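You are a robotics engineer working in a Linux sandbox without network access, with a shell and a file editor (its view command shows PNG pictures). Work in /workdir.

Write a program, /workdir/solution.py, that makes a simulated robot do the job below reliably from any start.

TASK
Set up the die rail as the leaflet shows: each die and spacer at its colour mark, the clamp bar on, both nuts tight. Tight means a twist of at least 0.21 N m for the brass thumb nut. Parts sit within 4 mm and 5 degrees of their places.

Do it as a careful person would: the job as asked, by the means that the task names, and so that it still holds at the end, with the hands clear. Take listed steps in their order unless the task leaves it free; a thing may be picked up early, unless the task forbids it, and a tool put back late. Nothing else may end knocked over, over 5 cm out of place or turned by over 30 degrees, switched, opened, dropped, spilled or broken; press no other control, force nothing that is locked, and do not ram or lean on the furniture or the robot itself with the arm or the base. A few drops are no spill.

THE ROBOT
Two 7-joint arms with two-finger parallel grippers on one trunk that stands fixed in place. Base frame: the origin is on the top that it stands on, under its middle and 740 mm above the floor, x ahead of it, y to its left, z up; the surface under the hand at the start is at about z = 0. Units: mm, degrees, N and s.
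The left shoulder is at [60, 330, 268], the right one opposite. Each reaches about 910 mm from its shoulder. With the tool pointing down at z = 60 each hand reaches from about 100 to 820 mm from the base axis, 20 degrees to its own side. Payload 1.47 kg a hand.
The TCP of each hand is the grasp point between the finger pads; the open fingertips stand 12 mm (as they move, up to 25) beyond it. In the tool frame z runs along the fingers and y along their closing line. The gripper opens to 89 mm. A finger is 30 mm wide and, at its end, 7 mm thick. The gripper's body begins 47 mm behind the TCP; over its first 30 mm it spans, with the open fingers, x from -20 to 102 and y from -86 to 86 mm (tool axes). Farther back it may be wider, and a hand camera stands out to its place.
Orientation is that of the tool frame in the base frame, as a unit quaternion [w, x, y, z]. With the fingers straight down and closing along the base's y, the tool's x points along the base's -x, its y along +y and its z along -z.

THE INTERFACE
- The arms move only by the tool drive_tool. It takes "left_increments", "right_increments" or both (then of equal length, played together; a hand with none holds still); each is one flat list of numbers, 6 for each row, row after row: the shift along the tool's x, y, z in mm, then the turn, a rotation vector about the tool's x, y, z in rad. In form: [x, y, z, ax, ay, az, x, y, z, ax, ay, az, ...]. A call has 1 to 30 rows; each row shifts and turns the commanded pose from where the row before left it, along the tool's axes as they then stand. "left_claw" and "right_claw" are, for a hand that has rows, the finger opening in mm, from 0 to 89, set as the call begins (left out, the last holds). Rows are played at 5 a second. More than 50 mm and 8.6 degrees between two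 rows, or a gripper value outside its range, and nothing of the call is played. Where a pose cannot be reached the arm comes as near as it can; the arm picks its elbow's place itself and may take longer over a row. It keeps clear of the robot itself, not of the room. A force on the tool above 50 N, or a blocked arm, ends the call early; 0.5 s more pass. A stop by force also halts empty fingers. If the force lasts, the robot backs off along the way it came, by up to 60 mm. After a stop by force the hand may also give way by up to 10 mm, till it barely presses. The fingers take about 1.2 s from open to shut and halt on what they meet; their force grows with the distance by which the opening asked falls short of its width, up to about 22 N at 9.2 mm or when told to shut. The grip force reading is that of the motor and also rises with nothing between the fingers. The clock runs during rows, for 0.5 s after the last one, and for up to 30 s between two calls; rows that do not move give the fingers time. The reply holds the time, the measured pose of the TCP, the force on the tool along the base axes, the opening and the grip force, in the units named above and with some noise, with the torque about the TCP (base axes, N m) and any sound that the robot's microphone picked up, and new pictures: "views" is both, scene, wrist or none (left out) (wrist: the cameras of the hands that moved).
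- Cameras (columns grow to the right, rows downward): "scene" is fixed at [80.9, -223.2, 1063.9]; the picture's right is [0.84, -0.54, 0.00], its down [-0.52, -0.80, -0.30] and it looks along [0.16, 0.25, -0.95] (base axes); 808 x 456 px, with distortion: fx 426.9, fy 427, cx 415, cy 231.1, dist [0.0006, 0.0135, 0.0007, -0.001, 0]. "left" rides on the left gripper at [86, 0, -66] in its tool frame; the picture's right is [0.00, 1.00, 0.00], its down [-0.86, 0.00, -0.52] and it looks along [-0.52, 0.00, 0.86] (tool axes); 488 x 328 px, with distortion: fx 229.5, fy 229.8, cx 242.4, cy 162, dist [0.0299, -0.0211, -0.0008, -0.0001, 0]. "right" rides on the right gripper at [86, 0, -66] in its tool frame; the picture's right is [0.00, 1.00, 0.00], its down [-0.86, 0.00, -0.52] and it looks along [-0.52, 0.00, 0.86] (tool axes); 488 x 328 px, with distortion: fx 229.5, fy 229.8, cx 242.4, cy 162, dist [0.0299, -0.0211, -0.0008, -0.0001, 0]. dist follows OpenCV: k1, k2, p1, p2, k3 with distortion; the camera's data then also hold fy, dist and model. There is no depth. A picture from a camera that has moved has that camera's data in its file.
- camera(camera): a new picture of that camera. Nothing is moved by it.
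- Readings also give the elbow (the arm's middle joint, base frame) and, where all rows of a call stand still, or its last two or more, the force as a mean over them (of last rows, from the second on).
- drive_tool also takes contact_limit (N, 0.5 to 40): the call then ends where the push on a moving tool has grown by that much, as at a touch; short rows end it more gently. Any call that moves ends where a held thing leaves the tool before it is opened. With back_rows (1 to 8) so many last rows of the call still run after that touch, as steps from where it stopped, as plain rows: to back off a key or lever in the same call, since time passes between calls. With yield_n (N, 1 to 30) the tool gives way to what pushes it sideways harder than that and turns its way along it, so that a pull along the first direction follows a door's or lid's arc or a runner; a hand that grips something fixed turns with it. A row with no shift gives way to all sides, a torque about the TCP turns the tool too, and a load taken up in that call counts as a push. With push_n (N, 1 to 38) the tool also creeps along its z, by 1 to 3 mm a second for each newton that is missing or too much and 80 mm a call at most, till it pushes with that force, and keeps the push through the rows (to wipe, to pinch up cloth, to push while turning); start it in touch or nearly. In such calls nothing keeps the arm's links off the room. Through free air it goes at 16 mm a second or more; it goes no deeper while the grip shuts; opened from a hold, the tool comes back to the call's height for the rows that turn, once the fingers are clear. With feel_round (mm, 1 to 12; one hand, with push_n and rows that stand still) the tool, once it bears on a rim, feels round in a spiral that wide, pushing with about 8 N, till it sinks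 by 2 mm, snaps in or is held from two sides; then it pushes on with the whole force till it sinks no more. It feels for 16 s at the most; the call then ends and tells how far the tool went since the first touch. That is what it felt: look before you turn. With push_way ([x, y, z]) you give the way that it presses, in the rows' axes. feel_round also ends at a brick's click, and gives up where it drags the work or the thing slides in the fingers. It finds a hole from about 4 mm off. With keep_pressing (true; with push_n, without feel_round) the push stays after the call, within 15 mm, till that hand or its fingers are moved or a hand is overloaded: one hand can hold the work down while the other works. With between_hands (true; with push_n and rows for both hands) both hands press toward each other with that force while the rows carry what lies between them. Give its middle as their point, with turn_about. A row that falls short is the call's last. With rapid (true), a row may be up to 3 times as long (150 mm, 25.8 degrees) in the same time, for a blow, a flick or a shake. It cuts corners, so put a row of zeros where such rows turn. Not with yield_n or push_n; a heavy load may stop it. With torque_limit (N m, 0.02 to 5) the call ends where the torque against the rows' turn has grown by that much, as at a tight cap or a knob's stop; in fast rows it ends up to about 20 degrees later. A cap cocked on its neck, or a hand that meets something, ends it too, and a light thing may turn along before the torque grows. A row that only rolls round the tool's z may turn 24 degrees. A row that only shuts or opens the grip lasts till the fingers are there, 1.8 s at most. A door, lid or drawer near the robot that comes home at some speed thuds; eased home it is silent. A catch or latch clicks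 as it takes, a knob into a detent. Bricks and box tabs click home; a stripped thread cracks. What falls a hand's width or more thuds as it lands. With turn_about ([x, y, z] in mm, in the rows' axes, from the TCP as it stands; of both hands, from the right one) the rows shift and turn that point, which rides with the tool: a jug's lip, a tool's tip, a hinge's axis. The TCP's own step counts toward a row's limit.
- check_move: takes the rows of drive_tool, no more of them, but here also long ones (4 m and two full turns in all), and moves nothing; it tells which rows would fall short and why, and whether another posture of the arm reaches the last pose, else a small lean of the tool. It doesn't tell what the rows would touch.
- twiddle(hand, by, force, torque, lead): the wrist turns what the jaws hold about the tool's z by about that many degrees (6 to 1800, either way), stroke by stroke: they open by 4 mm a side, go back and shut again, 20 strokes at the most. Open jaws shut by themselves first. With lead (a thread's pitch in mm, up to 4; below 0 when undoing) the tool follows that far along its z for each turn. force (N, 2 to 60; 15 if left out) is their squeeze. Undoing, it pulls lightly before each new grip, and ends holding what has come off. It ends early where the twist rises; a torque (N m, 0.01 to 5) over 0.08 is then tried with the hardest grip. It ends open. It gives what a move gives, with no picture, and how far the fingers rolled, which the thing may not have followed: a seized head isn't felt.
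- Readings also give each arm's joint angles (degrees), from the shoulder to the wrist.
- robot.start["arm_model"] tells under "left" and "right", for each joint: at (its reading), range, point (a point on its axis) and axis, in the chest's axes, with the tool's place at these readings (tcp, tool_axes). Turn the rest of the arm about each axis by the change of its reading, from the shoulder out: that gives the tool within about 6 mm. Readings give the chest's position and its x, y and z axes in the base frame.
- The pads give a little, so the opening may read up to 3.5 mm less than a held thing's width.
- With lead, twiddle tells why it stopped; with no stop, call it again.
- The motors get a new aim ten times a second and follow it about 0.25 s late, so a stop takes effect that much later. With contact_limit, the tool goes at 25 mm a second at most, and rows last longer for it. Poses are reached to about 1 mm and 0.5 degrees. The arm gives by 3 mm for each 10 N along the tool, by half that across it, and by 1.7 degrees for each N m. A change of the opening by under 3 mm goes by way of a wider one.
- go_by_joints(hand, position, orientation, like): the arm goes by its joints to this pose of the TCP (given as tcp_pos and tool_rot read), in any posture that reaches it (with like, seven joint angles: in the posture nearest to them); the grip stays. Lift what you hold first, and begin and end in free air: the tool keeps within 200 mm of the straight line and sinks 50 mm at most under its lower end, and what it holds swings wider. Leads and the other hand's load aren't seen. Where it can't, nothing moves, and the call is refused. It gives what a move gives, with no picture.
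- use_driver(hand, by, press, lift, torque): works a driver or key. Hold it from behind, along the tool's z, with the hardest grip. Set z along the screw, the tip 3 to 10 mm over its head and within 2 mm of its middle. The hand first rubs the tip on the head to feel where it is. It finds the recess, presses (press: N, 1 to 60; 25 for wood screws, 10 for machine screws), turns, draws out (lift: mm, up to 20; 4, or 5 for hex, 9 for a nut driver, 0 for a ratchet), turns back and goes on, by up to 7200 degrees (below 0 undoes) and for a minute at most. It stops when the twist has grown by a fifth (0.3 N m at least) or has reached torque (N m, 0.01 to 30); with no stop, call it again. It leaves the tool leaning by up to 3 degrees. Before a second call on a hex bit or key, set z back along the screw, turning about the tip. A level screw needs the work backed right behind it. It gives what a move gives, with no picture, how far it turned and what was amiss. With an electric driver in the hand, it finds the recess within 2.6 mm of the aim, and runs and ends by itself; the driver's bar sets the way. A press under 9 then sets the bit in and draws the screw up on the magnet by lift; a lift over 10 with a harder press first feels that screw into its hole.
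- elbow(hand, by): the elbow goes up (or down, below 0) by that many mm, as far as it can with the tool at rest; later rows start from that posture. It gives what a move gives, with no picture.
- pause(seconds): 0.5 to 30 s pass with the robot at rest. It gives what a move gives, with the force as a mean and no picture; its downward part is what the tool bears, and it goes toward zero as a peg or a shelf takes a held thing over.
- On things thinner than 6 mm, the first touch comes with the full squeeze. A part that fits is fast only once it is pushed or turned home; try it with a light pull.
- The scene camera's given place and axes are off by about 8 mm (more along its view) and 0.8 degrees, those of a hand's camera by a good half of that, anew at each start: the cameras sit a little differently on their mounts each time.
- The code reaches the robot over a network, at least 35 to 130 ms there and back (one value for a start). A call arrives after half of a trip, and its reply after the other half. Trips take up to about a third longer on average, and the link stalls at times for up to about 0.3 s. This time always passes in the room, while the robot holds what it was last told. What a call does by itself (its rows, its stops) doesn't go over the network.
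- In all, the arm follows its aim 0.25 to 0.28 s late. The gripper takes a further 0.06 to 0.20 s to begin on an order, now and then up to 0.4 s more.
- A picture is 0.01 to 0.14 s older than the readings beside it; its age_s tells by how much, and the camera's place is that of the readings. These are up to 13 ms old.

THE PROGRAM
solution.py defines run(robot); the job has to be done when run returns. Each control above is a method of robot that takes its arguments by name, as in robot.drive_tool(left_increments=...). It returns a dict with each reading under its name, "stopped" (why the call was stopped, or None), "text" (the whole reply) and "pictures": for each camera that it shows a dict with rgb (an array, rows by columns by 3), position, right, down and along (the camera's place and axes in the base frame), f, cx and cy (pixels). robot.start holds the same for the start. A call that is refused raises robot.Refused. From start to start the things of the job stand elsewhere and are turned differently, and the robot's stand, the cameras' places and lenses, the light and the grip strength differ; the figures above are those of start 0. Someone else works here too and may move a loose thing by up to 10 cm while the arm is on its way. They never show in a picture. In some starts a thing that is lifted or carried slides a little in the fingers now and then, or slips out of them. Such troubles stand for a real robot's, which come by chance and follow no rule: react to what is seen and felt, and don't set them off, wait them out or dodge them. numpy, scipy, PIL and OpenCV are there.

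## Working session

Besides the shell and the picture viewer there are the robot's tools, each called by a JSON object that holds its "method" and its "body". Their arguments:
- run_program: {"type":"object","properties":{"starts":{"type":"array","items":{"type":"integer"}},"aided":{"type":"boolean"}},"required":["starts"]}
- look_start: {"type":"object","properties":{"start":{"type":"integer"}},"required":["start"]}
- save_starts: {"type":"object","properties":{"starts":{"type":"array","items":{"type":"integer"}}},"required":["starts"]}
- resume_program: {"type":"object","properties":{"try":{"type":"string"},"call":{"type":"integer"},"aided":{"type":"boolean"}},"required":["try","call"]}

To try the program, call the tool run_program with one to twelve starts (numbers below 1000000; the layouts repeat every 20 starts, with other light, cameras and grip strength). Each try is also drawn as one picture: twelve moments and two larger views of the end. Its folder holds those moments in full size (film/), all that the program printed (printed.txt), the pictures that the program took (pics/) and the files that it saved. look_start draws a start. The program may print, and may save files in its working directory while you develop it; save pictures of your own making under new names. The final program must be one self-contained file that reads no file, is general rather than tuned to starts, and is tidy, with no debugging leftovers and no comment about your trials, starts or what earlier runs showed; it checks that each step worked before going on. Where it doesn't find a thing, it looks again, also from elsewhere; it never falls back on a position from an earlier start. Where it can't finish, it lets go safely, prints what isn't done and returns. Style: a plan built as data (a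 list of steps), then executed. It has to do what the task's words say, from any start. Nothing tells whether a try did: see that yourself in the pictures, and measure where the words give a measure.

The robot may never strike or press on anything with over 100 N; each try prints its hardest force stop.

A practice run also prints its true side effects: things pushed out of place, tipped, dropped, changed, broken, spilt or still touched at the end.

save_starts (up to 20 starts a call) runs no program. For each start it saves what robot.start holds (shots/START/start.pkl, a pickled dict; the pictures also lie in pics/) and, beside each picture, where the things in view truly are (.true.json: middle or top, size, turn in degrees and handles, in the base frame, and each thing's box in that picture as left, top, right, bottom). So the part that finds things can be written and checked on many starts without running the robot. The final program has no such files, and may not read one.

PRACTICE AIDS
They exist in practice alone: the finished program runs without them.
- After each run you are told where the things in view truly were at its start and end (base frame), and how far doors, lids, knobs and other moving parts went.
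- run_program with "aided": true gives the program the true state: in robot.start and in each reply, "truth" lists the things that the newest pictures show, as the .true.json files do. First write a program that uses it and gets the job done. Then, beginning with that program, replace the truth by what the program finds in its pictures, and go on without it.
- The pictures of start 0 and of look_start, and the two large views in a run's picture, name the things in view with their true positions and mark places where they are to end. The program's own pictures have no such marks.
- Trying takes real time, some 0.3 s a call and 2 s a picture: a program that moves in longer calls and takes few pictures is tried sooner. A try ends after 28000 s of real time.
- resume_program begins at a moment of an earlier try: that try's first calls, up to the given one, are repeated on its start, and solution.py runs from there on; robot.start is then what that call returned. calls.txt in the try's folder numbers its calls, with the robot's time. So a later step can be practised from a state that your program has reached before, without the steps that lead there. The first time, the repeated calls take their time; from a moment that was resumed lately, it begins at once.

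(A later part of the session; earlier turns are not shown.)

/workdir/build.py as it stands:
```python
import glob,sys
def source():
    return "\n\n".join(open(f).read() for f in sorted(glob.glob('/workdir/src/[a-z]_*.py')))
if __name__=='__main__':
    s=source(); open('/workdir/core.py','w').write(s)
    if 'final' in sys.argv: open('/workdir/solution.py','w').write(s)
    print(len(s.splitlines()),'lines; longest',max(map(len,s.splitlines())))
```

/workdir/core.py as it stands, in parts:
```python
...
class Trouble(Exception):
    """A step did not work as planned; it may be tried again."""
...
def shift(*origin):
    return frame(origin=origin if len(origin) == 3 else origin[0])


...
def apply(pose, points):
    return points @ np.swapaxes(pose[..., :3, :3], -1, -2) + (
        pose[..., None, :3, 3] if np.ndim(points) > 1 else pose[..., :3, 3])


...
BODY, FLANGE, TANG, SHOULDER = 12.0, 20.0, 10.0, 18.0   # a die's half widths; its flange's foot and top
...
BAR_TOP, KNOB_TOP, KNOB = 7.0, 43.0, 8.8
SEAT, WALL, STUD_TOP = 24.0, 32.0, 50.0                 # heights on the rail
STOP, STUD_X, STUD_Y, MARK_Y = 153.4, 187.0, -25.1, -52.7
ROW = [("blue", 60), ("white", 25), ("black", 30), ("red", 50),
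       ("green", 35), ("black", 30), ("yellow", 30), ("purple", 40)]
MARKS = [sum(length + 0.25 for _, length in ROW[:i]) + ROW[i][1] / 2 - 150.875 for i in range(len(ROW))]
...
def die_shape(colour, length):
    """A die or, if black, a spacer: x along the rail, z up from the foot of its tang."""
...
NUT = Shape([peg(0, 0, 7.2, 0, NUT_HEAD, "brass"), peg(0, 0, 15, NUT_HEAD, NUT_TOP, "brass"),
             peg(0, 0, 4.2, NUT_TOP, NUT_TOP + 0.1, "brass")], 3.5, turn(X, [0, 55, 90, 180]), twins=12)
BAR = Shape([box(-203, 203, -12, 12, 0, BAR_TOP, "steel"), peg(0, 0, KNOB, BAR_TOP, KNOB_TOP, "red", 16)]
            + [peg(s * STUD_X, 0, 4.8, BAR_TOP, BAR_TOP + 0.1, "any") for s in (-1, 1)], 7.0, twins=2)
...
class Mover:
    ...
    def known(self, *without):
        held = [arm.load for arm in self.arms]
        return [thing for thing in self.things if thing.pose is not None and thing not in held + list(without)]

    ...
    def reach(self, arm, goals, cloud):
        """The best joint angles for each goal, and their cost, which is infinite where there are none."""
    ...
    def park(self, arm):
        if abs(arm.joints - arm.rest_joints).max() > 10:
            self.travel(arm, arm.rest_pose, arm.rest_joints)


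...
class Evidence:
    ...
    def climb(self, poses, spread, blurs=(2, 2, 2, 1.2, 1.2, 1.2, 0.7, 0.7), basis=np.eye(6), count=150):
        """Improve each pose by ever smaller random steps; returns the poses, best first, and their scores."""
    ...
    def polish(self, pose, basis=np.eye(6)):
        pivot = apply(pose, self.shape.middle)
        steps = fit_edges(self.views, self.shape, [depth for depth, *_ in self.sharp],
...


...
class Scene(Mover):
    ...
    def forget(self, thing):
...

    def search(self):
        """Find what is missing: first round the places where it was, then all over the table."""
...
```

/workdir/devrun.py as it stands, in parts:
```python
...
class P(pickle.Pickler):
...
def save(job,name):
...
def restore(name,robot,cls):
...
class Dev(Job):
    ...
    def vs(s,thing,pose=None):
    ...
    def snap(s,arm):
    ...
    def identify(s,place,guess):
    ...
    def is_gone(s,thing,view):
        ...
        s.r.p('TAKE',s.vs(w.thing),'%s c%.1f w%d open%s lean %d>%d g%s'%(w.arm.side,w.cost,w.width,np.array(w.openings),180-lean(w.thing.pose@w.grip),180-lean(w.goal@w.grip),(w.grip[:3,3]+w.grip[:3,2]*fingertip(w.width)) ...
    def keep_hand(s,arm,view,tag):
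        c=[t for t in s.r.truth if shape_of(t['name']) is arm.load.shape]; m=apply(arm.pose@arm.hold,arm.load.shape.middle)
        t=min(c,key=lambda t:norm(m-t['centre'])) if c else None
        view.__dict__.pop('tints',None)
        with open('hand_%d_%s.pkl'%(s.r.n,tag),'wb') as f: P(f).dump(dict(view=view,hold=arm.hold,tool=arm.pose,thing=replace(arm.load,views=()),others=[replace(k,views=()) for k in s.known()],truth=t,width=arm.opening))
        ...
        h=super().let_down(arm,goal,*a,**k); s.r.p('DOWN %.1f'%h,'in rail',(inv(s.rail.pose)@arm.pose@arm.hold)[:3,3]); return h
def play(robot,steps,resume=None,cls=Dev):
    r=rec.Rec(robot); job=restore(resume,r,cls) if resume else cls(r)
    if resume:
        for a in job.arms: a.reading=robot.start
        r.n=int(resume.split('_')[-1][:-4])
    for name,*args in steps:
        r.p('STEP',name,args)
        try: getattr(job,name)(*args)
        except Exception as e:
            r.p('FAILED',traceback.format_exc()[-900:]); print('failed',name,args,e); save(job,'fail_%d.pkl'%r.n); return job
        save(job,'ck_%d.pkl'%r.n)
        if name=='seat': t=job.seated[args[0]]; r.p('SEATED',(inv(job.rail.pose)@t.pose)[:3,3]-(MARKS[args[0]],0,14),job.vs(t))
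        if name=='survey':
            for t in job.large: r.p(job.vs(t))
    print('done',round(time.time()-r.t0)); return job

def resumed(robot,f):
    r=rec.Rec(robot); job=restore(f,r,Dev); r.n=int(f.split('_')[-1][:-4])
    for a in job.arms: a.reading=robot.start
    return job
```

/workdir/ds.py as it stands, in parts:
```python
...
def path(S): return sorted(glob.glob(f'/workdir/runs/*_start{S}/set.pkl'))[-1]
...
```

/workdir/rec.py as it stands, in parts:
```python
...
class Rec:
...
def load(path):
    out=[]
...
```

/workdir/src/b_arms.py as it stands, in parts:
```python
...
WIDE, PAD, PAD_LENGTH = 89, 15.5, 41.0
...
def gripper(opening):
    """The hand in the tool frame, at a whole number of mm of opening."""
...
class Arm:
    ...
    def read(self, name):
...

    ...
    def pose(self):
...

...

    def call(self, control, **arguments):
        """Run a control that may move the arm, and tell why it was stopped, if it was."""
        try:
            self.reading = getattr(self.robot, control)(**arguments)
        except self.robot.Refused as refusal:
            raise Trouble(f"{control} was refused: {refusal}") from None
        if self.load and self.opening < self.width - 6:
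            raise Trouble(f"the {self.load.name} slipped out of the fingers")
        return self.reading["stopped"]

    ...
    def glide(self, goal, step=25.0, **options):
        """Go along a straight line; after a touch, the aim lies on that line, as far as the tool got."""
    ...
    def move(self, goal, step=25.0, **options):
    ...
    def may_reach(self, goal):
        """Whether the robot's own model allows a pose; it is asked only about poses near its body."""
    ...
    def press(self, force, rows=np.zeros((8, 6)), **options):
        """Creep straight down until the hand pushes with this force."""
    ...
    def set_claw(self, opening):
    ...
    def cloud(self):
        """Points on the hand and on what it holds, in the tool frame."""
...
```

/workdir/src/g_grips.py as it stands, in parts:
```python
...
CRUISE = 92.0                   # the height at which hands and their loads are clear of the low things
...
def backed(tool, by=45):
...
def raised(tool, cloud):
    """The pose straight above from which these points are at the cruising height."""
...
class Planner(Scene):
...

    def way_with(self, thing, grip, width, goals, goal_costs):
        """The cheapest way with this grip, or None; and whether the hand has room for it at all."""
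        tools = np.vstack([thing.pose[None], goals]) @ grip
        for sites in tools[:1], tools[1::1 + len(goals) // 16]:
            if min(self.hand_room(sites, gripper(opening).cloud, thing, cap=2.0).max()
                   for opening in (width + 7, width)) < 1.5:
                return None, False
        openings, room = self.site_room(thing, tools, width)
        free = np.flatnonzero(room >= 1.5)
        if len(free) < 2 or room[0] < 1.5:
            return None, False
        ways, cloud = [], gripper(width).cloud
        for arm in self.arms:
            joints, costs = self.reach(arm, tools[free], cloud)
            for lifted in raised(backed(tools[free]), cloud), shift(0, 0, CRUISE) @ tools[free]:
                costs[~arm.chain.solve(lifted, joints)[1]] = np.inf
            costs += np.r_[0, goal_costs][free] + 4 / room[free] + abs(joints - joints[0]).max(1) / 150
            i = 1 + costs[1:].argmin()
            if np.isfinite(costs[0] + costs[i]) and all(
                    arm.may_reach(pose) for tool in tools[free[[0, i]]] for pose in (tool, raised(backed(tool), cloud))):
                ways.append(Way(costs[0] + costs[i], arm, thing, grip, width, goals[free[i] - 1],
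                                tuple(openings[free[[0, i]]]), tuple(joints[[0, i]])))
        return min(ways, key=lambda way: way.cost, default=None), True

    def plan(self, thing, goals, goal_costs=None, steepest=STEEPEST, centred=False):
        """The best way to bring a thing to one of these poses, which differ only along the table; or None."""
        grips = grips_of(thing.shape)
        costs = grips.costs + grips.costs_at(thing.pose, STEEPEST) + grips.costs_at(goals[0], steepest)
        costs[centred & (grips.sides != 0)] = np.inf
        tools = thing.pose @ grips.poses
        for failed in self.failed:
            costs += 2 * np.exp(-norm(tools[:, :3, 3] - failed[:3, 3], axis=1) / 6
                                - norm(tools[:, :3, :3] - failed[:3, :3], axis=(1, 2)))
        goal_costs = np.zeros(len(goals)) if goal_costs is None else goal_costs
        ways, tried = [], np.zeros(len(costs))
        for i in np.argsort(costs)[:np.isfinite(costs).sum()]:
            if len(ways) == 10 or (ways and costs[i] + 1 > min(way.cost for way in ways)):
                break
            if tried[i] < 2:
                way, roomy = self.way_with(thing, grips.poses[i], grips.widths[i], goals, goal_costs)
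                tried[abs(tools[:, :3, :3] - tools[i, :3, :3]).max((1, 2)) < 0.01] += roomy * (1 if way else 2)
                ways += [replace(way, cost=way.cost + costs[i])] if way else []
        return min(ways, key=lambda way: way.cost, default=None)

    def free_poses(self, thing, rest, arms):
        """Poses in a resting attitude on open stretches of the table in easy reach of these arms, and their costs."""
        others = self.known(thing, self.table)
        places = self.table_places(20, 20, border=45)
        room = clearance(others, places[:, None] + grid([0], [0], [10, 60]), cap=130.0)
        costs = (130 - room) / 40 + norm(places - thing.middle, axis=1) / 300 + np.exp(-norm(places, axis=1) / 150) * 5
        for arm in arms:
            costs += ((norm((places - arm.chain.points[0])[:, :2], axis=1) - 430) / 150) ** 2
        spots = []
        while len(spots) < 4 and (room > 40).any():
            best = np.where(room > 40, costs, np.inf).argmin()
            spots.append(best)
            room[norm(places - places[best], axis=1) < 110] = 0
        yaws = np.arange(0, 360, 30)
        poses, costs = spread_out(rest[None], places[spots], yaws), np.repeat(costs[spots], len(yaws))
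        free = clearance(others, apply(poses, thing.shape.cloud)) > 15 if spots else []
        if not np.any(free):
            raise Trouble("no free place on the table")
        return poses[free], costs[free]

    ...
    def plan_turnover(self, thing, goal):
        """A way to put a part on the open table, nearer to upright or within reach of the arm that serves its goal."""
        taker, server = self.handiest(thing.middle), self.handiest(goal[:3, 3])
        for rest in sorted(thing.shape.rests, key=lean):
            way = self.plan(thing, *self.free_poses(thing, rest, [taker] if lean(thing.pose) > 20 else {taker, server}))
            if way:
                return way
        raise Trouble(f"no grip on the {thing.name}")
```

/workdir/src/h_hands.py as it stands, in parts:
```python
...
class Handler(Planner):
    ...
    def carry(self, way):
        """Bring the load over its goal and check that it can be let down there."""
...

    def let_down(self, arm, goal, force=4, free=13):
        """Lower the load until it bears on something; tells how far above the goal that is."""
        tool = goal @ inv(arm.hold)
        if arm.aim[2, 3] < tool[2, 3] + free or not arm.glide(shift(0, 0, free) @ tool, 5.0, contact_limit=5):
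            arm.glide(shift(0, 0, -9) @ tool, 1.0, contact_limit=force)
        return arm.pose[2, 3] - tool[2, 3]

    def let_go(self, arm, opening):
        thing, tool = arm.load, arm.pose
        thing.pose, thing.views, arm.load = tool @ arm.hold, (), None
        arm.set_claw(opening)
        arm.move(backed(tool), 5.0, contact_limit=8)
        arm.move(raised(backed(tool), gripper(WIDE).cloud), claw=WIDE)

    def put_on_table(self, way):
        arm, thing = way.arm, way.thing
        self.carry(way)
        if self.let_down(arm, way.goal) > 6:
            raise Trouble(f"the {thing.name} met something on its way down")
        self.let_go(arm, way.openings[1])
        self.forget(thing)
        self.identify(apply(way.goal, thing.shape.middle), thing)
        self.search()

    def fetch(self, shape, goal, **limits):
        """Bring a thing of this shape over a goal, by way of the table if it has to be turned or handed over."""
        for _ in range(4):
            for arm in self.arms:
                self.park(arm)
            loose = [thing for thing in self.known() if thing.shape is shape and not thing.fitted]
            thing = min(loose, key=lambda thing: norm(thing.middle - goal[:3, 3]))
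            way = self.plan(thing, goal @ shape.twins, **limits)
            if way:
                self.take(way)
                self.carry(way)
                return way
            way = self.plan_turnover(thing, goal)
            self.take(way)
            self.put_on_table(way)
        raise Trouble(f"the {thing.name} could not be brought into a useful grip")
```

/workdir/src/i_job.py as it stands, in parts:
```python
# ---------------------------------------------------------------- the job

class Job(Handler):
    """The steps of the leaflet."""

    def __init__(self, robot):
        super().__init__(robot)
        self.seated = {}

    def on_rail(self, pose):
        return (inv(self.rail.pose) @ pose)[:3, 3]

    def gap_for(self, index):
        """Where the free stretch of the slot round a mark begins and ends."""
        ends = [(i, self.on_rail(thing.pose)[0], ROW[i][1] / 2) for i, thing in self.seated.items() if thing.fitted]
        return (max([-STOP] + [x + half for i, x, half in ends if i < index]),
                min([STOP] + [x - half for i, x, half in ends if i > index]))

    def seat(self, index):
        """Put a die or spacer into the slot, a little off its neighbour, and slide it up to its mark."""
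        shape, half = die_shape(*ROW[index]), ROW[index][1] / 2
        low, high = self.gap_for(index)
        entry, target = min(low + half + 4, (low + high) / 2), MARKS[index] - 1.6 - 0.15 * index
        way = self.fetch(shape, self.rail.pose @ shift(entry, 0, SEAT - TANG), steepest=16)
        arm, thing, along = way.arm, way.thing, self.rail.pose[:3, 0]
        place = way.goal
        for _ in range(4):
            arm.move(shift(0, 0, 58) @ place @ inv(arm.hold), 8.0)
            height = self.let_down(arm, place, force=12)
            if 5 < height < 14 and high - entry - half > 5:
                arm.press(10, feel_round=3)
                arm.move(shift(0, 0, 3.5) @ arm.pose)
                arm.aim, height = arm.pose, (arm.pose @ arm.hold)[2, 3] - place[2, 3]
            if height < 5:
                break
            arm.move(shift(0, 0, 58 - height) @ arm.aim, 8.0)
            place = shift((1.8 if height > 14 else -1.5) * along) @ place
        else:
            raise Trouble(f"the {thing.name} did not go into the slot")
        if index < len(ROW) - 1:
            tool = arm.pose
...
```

```bash
cd /workdir; python3 - <<'E'
import re
def sub(f,a,b):
    s=open(f).read(); assert s.count(a)==1,(f,a,s.count(a)); open(f,'w').write(s.replace(a,b))
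g='src/g_grips.py'
sub(g,'def way_with(self, thing, grip, width, goals, goal_costs):','def way_with(self, arms, thing, grip, width, goals, goal_costs):')
sub(g,'''        for arm in self.arms:
            joints, costs = self.reach(arm, tools[free], cloud)''','''        for arm in arms:
            joints, costs = self.reach(arm, tools[free], cloud)''')
sub(g,'''            if np.isfinite(costs[0] + costs[i]) and all(
                    arm.may_reach(pose) for tool in tools[free[[0, i]]] for pose in (tool, raised(backed(tool), cloud))):
''','''            sites = tools[free[[0, i]]]
            if np.isfinite(costs[0] + costs[i]) and all(map(arm.may_reach, [*sites, *raised(backed(sites), cloud)])):
''')
sub(g,'way, roomy = self.way_with(thing, grips.poses[i]','way, roomy = self.way_with(self.arms, thing, grips.poses[i]')
sub(g,'''        raise Trouble(f"no grip on the {thing.name}")
''','''        raise Trouble(f"no grip on the {thing.name}")

    def plan_set_down(self, arm):
        """A way to put an arm's load on the open table with the grip that it has."""
        thing = arm.load
        thing.pose = arm.pose @ arm.hold
        for rest, twin in itertools.product(sorted(thing.shape.rests, key=lean), thing.shape.twins[:2]):
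            grip = twin @ inv(arm.hold)
            way = self.way_with([arm], replace(thing, pose=thing.pose @ inv(twin)), grip, arm.width,
                                *self.free_poses(thing, rest, [arm]))[0]
            if way:
                return replace(way, thing=thing, grip=inv(arm.hold), goal=way.goal @ twin)
        raise Trouble(f"no place to put the {thing.name} down")
''')
h='src/h_hands.py'
sub(h,'''    def let_go(self, arm, opening):
        thing, tool = arm.load, arm.pose
        thing.pose, thing.views, arm.load = tool @ arm.hold, (), None
        arm.set_claw(opening)
        arm.move(backed(tool), 5.0, contact_limit=8)
        arm.move(raised(backed(tool), gripper(WIDE).cloud), claw=WIDE)
''','''    def unload(self, arm):
        """Note that the load is no longer held, and stays where it is."""
        thing, arm.load = arm.load, None
        thing.pose, thing.views = arm.pose @ arm.hold, ()
        return thing

    def withdraw(self, arm, opening):
        """Open the fingers this far, draw them back, and rise."""
        tool = arm.pose
        arm.set_claw(opening)
        arm.move(backed(tool), 5.0, contact_limit=8)
        arm.move(raised(backed(tool), gripper(WIDE).cloud), claw=WIDE)

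    def let_go(self, way):
        self.unload(way.arm)
        self.withdraw(way.arm, way.openings[1])
''')
sub(h,'''        self.let_go(arm, way.openings[1])
        self.forget(thing)
        self.identify(apply(way.goal, thing.shape.middle), thing)
        self.search()
''','''        self.let_go(way)
        self.forget(thing)
        if thing in self.small:
            self.identify(apply(way.goal, thing.shape.middle), thing)
        self.search()
''')
open(h,'a').write('''
    def free_hands(self):
        """After a trouble: bring the hands up and clear, and put down what they still hold."""
        for arm in self.arms:
            if arm.load and arm.has_lost_load():
                self.forget(self.unload(arm))
            arm.aim = arm.pose
            if apply(arm.pose, arm.cloud())[:, 2].min() < CRUISE - 5:
                if arm.load:
                    arm.move(raised(arm.pose, arm.cloud()), 4.0, contact_limit=25)
                else:
                    self.withdraw(arm, arm.opening + 8 * (arm.claw == 0))
            if arm.load:
                self.put_on_table(self.plan_set_down(arm))
            elif arm.claw < WIDE:
                arm.set_claw(WIDE)
''')
b='src/b_arms.py'
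sub(b,'''    def call(self, control, **arguments):''','''    def has_lost_load(self):
        return self.opening < self.width - 6

    def call(self, control, **arguments):''')
sub(b,'if self.load and self.opening < self.width - 6:','if self.load and self.has_lost_load():')
open('src/i_job.py','w').write('''# ---------------------------------------------------------------- the job

TWIST, LEAST_TWIST = 0.28, 0.23     # N m; a nut is tight from 0.21 on
PITCH = 1.25
PART_NAMES = ["spacer" if colour == "black" else f"{colour} die" for colour, _ in ROW]


class Job(Handler):
    """The steps of the leaflet. Each one checks its work, and raises Trouble if that is not right."""

    def __init__(self, robot):
        super().__init__(robot)
        self.row, self.nuts = [], {}    # the parts in the slot, in their order; the nuts on the studs

    def on_rail(self, pose):
        return (inv(self.rail.pose) @ pose)[:3, 3]

    def measure(self, thing, views, axis, reach=0):
        """Find how far along one of the rail's axes a fitted part sits."""
        if all(self.is_gone(thing, view) for view in views):
            self.forget(thing)
            raise Trouble(f"the {thing.name} is not on the rail")
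        evidence, basis = self.evidence(views, thing), np.r_[0, 0, 0, self.rail.pose[:3, axis]][None]
        poses = shift(np.arange(-reach, reach + 1, 3)[:, None] * basis[:, 3:]) @ thing.pose
        thing.pose = evidence.polish(evidence.climb(poses, np.full(6, 2.0), basis=basis)[0][0], basis)
        return self.on_rail(thing.pose)[axis]

    def insert(self, arm, place, may_feel):
        """Lower a die or spacer until its tang is in the slot."""
        for _ in range(4):
            arm.move(shift(0, 0, 58) @ place @ inv(arm.hold), 8.0)
            height = self.let_down(arm, place, force=12)
            if 5 < height < 14 and may_feel:
                arm.press(10, feel_round=3)
                arm.move(shift(0, 0, 3.5) @ arm.pose)
                arm.aim, height = arm.pose, (arm.pose @ arm.hold)[2, 3] - place[2, 3]
            if height < 5:
                return
            arm.move(shift(0, 0, 58 - height) @ arm.aim, 8.0)
            place = shift((1.8 if height > 14 else -1.5) * self.rail.pose[:3, 0]) @ place
        raise Trouble(f"the {arm.load.name} did not go into the slot")

    def seat(self, index):
        """Put a die or spacer into the slot, a little off its neighbour, and slide it up to its mark."""
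        shape, half, along = die_shape(*ROW[index]), ROW[index][1] / 2, self.rail.pose[:3, 0]
        free_from = self.on_rail(self.row[-1].pose)[0] + ROW[index - 1][1] / 2 if index else -STOP
        entry, target = min(free_from + half + 4, (free_from + STOP) / 2), MARKS[index] - 1.6 - 0.15 * index
        way = self.fetch(shape, self.rail.pose @ shift(entry, 0, SEAT - TANG), steepest=16)
        arm, thing, is_last = way.arm, way.thing, index == len(ROW) - 1
        self.insert(arm, way.goal, may_feel=not is_last)
        if not is_last:
            tool = arm.pose
            arm.move(shift(0, 0, 1.5) @ tool)
            arm.glide(shift((target - self.on_rail(tool @ arm.hold)[0]) * along) @ arm.aim, 1.0, contact_limit=10)
            arm.glide(shift(0, 0, -8) @ arm.aim, 1.0, contact_limit=3)
        self.let_go(way)
        felt = self.on_rail(thing.pose)[0]
        thing.pose = shift((felt - entry) * along) @ way.goal
        seen = self.measure(thing, [self.snap(arm)], 0)
        if ROW[index][0] == "black":
            seen, thing.pose = felt, shift((felt - entry) * along) @ way.goal
        if abs(seen - MARKS[index]) > 3.6:
            raise Trouble(f"the {thing.name} is {abs(seen - MARKS[index]):.1f} mm off its mark")
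        thing.fitted = True
        self.row.append(thing)

    def lay_bar(self):
        """Lower the bar beside the dies, bring it up to them just over the studs, and thread it on."""
        way = self.fetch(BAR, self.rail.pose @ shift(0, STUD_Y, WALL), steepest=5)
        arm, across = way.arm, self.rail.pose[:3, 1]
        tool = way.goal @ inv(arm.hold)
        over = shift(0, 0, STUD_TOP - WALL + 4) @ tool
        arm.move(shift(-4 * across) @ over, 4.0, contact_limit=5)
        arm.glide(shift(-0.6 * across) @ over, 1.0, contact_limit=5)
        for _ in range(4):
            arm.press(10, feel_round=3)
            if arm.pose[2, 3] < tool[2, 3] + 3.5:
                break
        else:
            raise Trouble("the clamp bar did not go down over the studs")
        self.let_go(way)
        self.bar.pose = way.goal
        if self.measure(self.bar, [self.snap(arm)], 2) > WALL + 3:
            raise Trouble("the clamp bar does not lie flat")
        self.bar.pose, self.bar.fitted = way.goal, True

    def put_nut_on(self, side):
        """Set a nut on a stud and feel it onto the stud's tip. The fingers stay on it."""
        way = self.fetch(NUT, self.rail.pose @ shift(side * STUD_X, STUD_Y, STUD_TOP), steepest=5, centred=True)
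        arm, tool = way.arm, way.goal @ inv(way.arm.hold)
        arm.move(shift(0, 0, 4) @ tool, 4.0, contact_limit=5)
        arm.press(8, feel_round=3)
        if arm.pose[2, 3] > tool[2, 3] - 2:
            raise Trouble("the thumb nut did not find the stud")
        self.unload(arm)
        way.thing.pose, way.thing.fitted = shift(0, 0, -4) @ way.goal, True
        self.nuts[side] = way
        return way

    def screw_nut(self, side):
        way = self.put_nut_on(side)
        arm, nut = way.arm, way.thing
        for by, torque in [(1800, TWIST)] + [(360, TWIST)] * 3 + [(120, LEAST_TWIST)]:
            stopped = arm.call("twiddle", hand=arm.side, by=by, lead=PITCH, torque=torque)
            if stopped:
                break
        arm.aim, arm.claw = arm.pose, arm.opening
        self.withdraw(arm, arm.opening)
        nut.pose = shift(0, 0, WALL + BAR_TOP + 3 - STUD_TOP) @ way.goal
        if self.measure(nut, [self.snap(arm)], 2, reach=3) > WALL + BAR_TOP + 2:
            raise Trouble("the thumb nut is not down on the bar")
        if not stopped or "torque asked" not in stopped:
            raise Trouble("the thumb nut did not come tight")

    def stand_back(self):
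        for arm in self.arms:
            self.park(arm)

    def recover(self):
        self.free_hands()
        if self.table.pose is not None:
            self.search()


# ---------------------------------------------------------------- the plan

ATTEMPTS = 8
PLAN = ([("find the rail and the parts", "survey", ())]
        + [(f"seat part {i + 1}, the {name}", "seat", (i,)) for i, name in enumerate(PART_NAMES)]
        + [("lay the clamp bar on", "lay_bar", ()),
           ("screw the first nut tight", "screw_nut", (-1,)),
           ("screw the second nut tight", "screw_nut", (1,)),
           ("bring the hands clear", "stand_back", ())])


def perform(job, words, action, arguments):
    """Try a step until it has worked; tells whether it did."""
    for attempt in range(ATTEMPTS):
        try:
            if attempt:
                job.recover()
            getattr(job, action)(*arguments)
            return True
        except Trouble as trouble:
            print(f"{words}: {trouble}")
    return False


def run(robot):
    job = Job(robot)
    for number, step in enumerate(PLAN):
        if not perform(job, *step):
            print("Not done: " + "; ".join(words for words, *_ in PLAN[number:]))
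            perform(job, "let go", "free_hands", ())
            return
    print("The die rail is set up.")
''')
E
python3 build.py
python3 - <<'E'
import re
s=open('/workdir/devrun.py').read()
i=s.index('def play(')
j=s.index('def resumed(')
s=s[:i]+'''def play(robot,resume=None,first=0,last=99,cls=None,recover=False):
    cls=cls or Dev
    r=rec.Rec(robot); job=restore(resume,r,cls) if resume else cls(r)
    if resume:
        for a in job.arms: a.reading=robot.start
        r.n=int(resume.split('_')[-1][:-4])
    for number,(words,name,args) in list(enumerate(PLAN))[first:last]:
        r.p('STEP',name,args,number)
        for attempt in range(ATTEMPTS):
            try:
                if attempt or recover: recover=False; job.recover()
                getattr(job,name)(*args); break
            except Trouble as e:
                r.p('TROUBLE',e,[f.name for f in traceback.extract_tb(e.__traceback__)][1:]); print(number,name,args,'trouble:',e); save(job,'fail%d_%d.pkl'%(number,r.n))
            except Exception as e:
                r.p('CRASH',traceback.format_exc()[-1200:]); print('CRASH',name,args,e); save(job,'fail%d_%d.pkl'%(number,r.n)); return job
        else: print('GAVE UP'); r.p('GAVE UP'); return job
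        save(job,'ck%d_%d.pkl'%(number+1,r.n))
        if name=='seat': t=job.row[-1]; r.p('SEATED',job.on_rail(t.pose)-(MARKS[args[0]],0,14),job.vs(t))
        if name=='survey':
            for t in job.large: r.p(job.vs(t))
    print('done',round(time.time()-r.t0)); r.p('DONE'); return job

'''+s[j:]
s=s.replace('''    def let_down(s''','''    def measure(s,thing,views,axis,*a,**k):
        p=thing.pose; v=views[0]; v.__dict__.pop('tints',None)
        with open('meas_%d.pkl'%s.r.n,'wb') as f: P(f).dump(dict(view=v,thing=replace(thing,views=()),others=[replace(k,views=()) for k in s.known(thing)],truth=s.r.truth,axis=axis,rail=s.rail.pose))
        m=super().measure(thing,views,axis,*a,**k); s.r.p('MEASURE was %.1f now %.1f'%(s.on_rail(p)[axis],m),s.vs(thing)); return m
    def let_down(s''')
s=s.replace('''    def keep_hand(s''','''    def carry(s,w):
        s.keep_hand(w.arm,s.snap(w.arm),'up'); s.r.p('LIFTED',s.vs(w.arm.load,w.arm.pose@w.arm.hold)); super().carry(w)
    def keep_hand(s''')
open('/workdir/devrun.py','w').write(s)
E
cat > solution.py <<'E'
import sys; sys.path.insert(0,'/workdir')
from devrun import *
def run(robot): play(robot)
E
grep -n "twiddle" -A1 runs/020_start0/log.txt | cut -c1-400 | head; du -sh runs; df -h /workdir | tail -1
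```

```text
1695 lines; longest 120
1.6G	runs
/dev/vda        252G  3.1G   79G   4% /
```

{"method": "run_program", "body": {"starts": [1,2,3,4], "aided": true}}

```text
start 1: the program ran to its end; ended at 1652 s after 683 calls; force stops 0; side effects: none; picture: runs/022_start1/film.png
truly, at the start (base frame, mm): green-marked die middle [294.0, 284.0, 24.0], turned -168.0 degrees; gap spacer middle [341.0, 450.0, 20.0], turned -7.0 degrees; purple-marked die middle [405.0, 466.0, 26.0], turned -42.0 degrees; white-marked die middle [481.0, 226.0, 26.0], turned -44.0 degrees; yellow-marked die middle [220.0, -199.0, 26.0], turned 102.0 degrees; blue-marked die middle [347.0, -265.0, 36.0], turned -90.0 degrees; gap spacer middle [419.0, -365.0, 20.0], turned -7.0 degrees; red-marked die middle [579.0, -243.0, 26.0], turned 65.0 degrees; clamp bar middle [392.0, 80.0, 35.0], turned -82.0 degrees; brass thumb nut middle [473.0, 167.0, 11.0], turned 154.0 degrees; brass thumb nut middle [477.0, 23.0, 17.0], turned -33.0 degrees; die block middle [385.0, -265.0, 10.0], turned -90.0 degrees; leaflet middle [622.0, 42.0, 133.0], turned -91.0 degrees; die block middle [385.0, 346.0, 10.0], turned -90.0 degrees; bar rest middle [435.0, 55.0, 8.0], turned -90.0 degrees
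truly, at the end (base frame, mm): green-marked die middle [294.0, 284.0, 24.0], turned -168.0 degrees; gap spacer middle [325.0, 91.0, 34.0], turned -90.0 degrees; purple-marked die middle [405.0, 466.0, 26.0], turned -42.0 degrees; white-marked die middle [325.0, 119.0, 40.0], turned -90.0 degrees; yellow-marked die middle [220.0, -199.0, 26.0], turned 102.0 degrees; blue-marked die middle [325.0, 161.0, 40.0], turned -90.0 degrees; gap spacer middle [419.0, -365.0, 20.0], turned -7.0 degrees; red-marked die middle [579.0, -243.0, 26.0], turned 65.0 degrees; clamp bar middle [392.0, 80.0, 35.0], turned -82.0 degrees; brass thumb nut middle [473.0, 167.0, 11.0], turned 154.0 degrees; brass thumb nut middle [477.0, 23.0, 17.0], turned -33.0 degrees; die block middle [385.0, 346.0, 10.0], turned -90.0 degrees
3 seat (2,) trouble: the spacer is not on the rail
3 seat (2,) trouble: not found: spacer
3 seat (2,) trouble: not found: spacer
3 seat (2,) trouble: not found: spacer
3 seat (2,) trouble: not found: spacer
3 seat (2,) trouble: not found: spacer
3 seat (2,) trouble: not found: spacer
3 seat (2,) trouble: not found: spacer
GAVE UP

start 2: the program ran to its end; ended at 525 s after 196 calls; force stops 0; side effects: none; picture: runs/022_start2/film.png
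truly, at the start (base frame, mm): green-marked die middle [335.0, 514.0, 26.0], turned -12.0 degrees; gap spacer middle [407.0, 486.0, 20.0], turned -121.0 degrees; purple-marked die middle [372.0, 384.0, 36.0], turned -90.0 degrees; white-marked die middle [547.0, 452.0, 26.0], turned 88.0 degrees; yellow-marked die middle [161.0, -196.0, 26.0], turned -168.0 degrees; blue-marked die middle [389.0, -330.0, 26.0], turned -58.0 degrees; gap spacer middle [415.0, -220.0, 30.0], turned -88.0 degrees; red-marked die middle [592.0, -222.0, 26.0], turned 149.0 degrees; clamp bar middle [419.0, 114.0, 36.0], turned -93.0 degrees; brass thumb nut middle [478.0, 147.0, 17.0], turned -93.0 degrees; brass thumb nut middle [489.0, 64.0, 17.0], turned 37.0 degrees; die block middle [378.0, -222.0, 10.0], turned -88.0 degrees; die block middle [334.0, 384.0, 10.0], turned -90.0 degrees; leaflet middle [623.0, 57.0, 133.0], turned -91.0 degrees; bar rest middle [448.0, 113.0, 8.0], turned -93.0 degrees
truly, at the end (base frame, mm): green-marked die middle [335.0, 514.0, 26.0], turned -12.0 degrees; gap spacer middle [325.0, 141.0, 34.0], turned 90.0 degrees; purple-marked die middle [372.0, 384.0, 36.0], turned -90.0 degrees; white-marked die middle [325.0, 169.0, 40.0], turned 90.0 degrees; yellow-marked die middle [161.0, -196.0, 26.0], turned -168.0 degrees; blue-marked die middle [325.0, 211.0, 40.0], turned 90.0 degrees; gap spacer middle [415.0, -220.0, 30.0], turned -88.0 degrees; red-marked die middle [592.0, -222.0, 26.0], turned 149.0 degrees; clamp bar middle [419.0, 114.0, 36.0], turned -93.0 degrees; brass thumb nut middle [478.0, 147.0, 17.0], turned -93.0 degrees; brass thumb nut middle [489.0, 64.0, 17.0], turned 37.0 degrees; die block middle [334.0, 384.0, 10.0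], turned -90.0 degrees
3 seat (2,) trouble: the spacer is not on the rail
3 seat (2,) trouble: no clear way for the right arm
3 seat (2,) trouble: no clear way for the right arm
3 seat (2,) trouble: no clear way for the right arm
3 seat (2,) trouble: no clear way for the right arm
3 seat (2,) trouble: no clear way for the right arm
3 seat (2,) trouble: no clear way for the right arm
3 seat (2,) trouble: no clear way for the right arm
GAVE UP

start 3: the program ran to its end; ended at 743 s after 630 calls; force stops 0; side effects: none; picture: runs/022_start3/film.png
truly, at the start (base frame, mm): green-marked die middle [262.0, 327.0, 25.0], turned -31.0 degrees; gap spacer middle [275.0, 466.0, 20.0], turned 91.0 degrees; purple-marked die middle [419.0, 518.0, 26.0], turned 69.0 degrees; white-marked die middle [522.0, 501.0, 26.0], turned 169.0 degrees; yellow-marked die middle [157.0, -43.0, 26.0], turned -19.0 degrees; blue-marked die middle [244.0, -244.0, 36.0], turned -94.0 degrees; gap spacer middle [335.0, -305.0, 19.0], turned 176.0 degrees; red-marked die middle [475.0, -139.0, 26.0], turned -103.0 degrees; clamp bar middle [388.0, 67.0, 22.0], turned 86.0 degrees; brass thumb nut middle [494.0, 234.0, 11.0], turned 119.0 degrees; brass thumb nut middle [479.0, 28.0, 17.0], turned -94.0 degrees; die block middle [385.0, 396.0, 10.0], turned -90.0 degrees; bar rest middle [453.0, 65.0, 8.0], turned -94.0 degrees; die block middle [282.0, -246.0, 10.0], turned -94.0 degrees; leaflet middle [629.0, 90.0, 133.0], turned -90.0 degrees
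truly, at the end (base frame, mm): green-marked die middle [325.0, 59.0, 40.0], turned 90.0 degrees; gap spacer middle [325.0, 141.0, 34.0], turned 90.0 degrees; purple-marked die middle [325.0, -41.0, 40.0], turned -90.0 degrees; white-marked die middle [325.0, 169.0, 40.0], turned -90.0 degrees; yellow-marked die middle [325.0, -4.0, 40.0], turned 90.0 degrees; blue-marked die middle [325.0, 211.0, 40.0], turned -90.0 degrees; gap spacer middle [325.0, 26.0, 34.0], turned -90.0 degrees; red-marked die middle [325.0, 101.0, 40.0], turned -90.0 degrees; clamp bar middle [300.0, 89.0, 54.0], turned 90.0 degrees; brass thumb nut middle [494.0, 234.0, 11.0], turned 119.0 degrees; brass thumb nut middle [479.0, 28.0, 17.0], turned -94.0 degrees; die block middle [385.0, 396.0, 10.0], turned -90.0 degrees
10 screw_nut (-1,) trouble: no clear way for the right arm
10 screw_nut (-1,) trouble: no clear way for the right arm
10 screw_nut (-1,) trouble: no clear way for the right arm
10 screw_nut (-1,) trouble: no clear way for the right arm
10 screw_nut (-1,) trouble: no clear way for the right arm
10 screw_nut (-1,) trouble: no clear way for the right arm
10 screw_nut (-1,) trouble: no clear way for the right arm
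10 screw_nut (-1,) trouble: no clear way for the right arm
GAVE UP

start 4: the program ran to its end; ended at 642 s after 279 calls; force stops 0; side effects: dr red is still touched; picture: runs/022_start4/film.png
truly, at the start (base frame, mm): green-marked die middle [153.0, 168.0, 26.0], turned 138.0 degrees; gap spacer middle [331.0, 302.0, 20.0], turned -115.0 degrees; purple-marked die middle [374.0, 126.0, 25.0], turned 4.0 degrees; white-marked die middle [545.0, 251.0, 13.0], turned -3.0 degrees; yellow-marked die middle [163.0, -260.0, 26.0], turned -35.0 degrees; blue-marked die middle [258.0, -345.0, 26.0], turned 0.0 degrees; gap spacer middle [469.0, -330.0, 19.0], turned -157.0 degrees; red-marked die middle [520.0, -347.0, 18.0], turned 172.0 degrees; clamp bar middle [410.0, -110.0, 36.0], turned -90.0 degrees; brass thumb nut middle [497.0, 13.0, 11.0], turned 89.0 degrees; brass thumb nut middle [487.0, -165.0, 17.0], turned 150.0 degrees; die block middle [386.0, 184.0, 10.0], turned -86.0 degrees; bar rest middle [439.0, -110.0, 8.0], turned -90.0 degrees; leaflet middle [633.0, -107.0, 133.0], turned -91.0 degrees; die block middle [380.0, -432.0, 10.0], turned -93.0 degrees
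truly, at the end (base frame, mm): green-marked die middle [153.0, 168.0, 26.0], turned 138.0 degrees; gap spacer middle [331.0, 302.0, 20.0], turned -115.0 degrees; purple-marked die middle [374.0, 126.0, 25.0], turned 4.0 degrees; white-marked die middle [325.0, -31.0, 40.0], turned -90.0 degrees; yellow-marked die middle [163.0, -260.0, 26.0], turned -35.0 degrees; blue-marked die middle [325.0, 12.0, 40.0], turned 90.0 degrees; gap spacer middle [325.0, -59.0, 34.0], turned -90.0 degrees; red-marked die middle [524.0, -495.0, 126.0], turned 116.0 degrees; clamp bar middle [410.0, -110.0, 36.0], turned -90.0 degrees; brass thumb nut middle [497.0, 13.0, 11.0], turned 89.0 degrees; brass thumb nut middle [487.0, -165.0, 17.0], turned 150.0 degrees; die block middle [380.0, -432.0, 10.0], turned -93.0 degrees; leaflet middle [633.0, -107.0, 133.0], turned -91.0 degrees; bar rest middle [439.0, -110.0, 8.0], turned -90.0 degrees
2 seat (1,) trouble: the white die slipped out of the fingers
2 seat (1,) trouble: go_by_joints was refused: it found no way there; nothing moved
2 seat (1,) trouble: the white die is not on the rail
4 seat (3,) trouble: go_by_joints was refused: it found no way there; nothing moved
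4 seat (3,) trouble: go_by_joints was refused: it found no way there; nothing moved
4 seat (3,) trouble: go_by_joints was refused: it found no way there; nothing moved
4 seat (3,) trouble: go_by_joints was refused: it found no way there; nothing moved
4 seat (3,) trouble: go_by_joints was refused: it found no way there; nothing moved
4 seat (3,) trouble: go_by_joints was refused: it found no way there; nothing moved
4 seat (3,) trouble: go_by_joints was refused: it found no way there; nothing moved
4 seat (3,) trouble: go_by_joints was refused: it found no way there; nothing moved
GAVE UP
```

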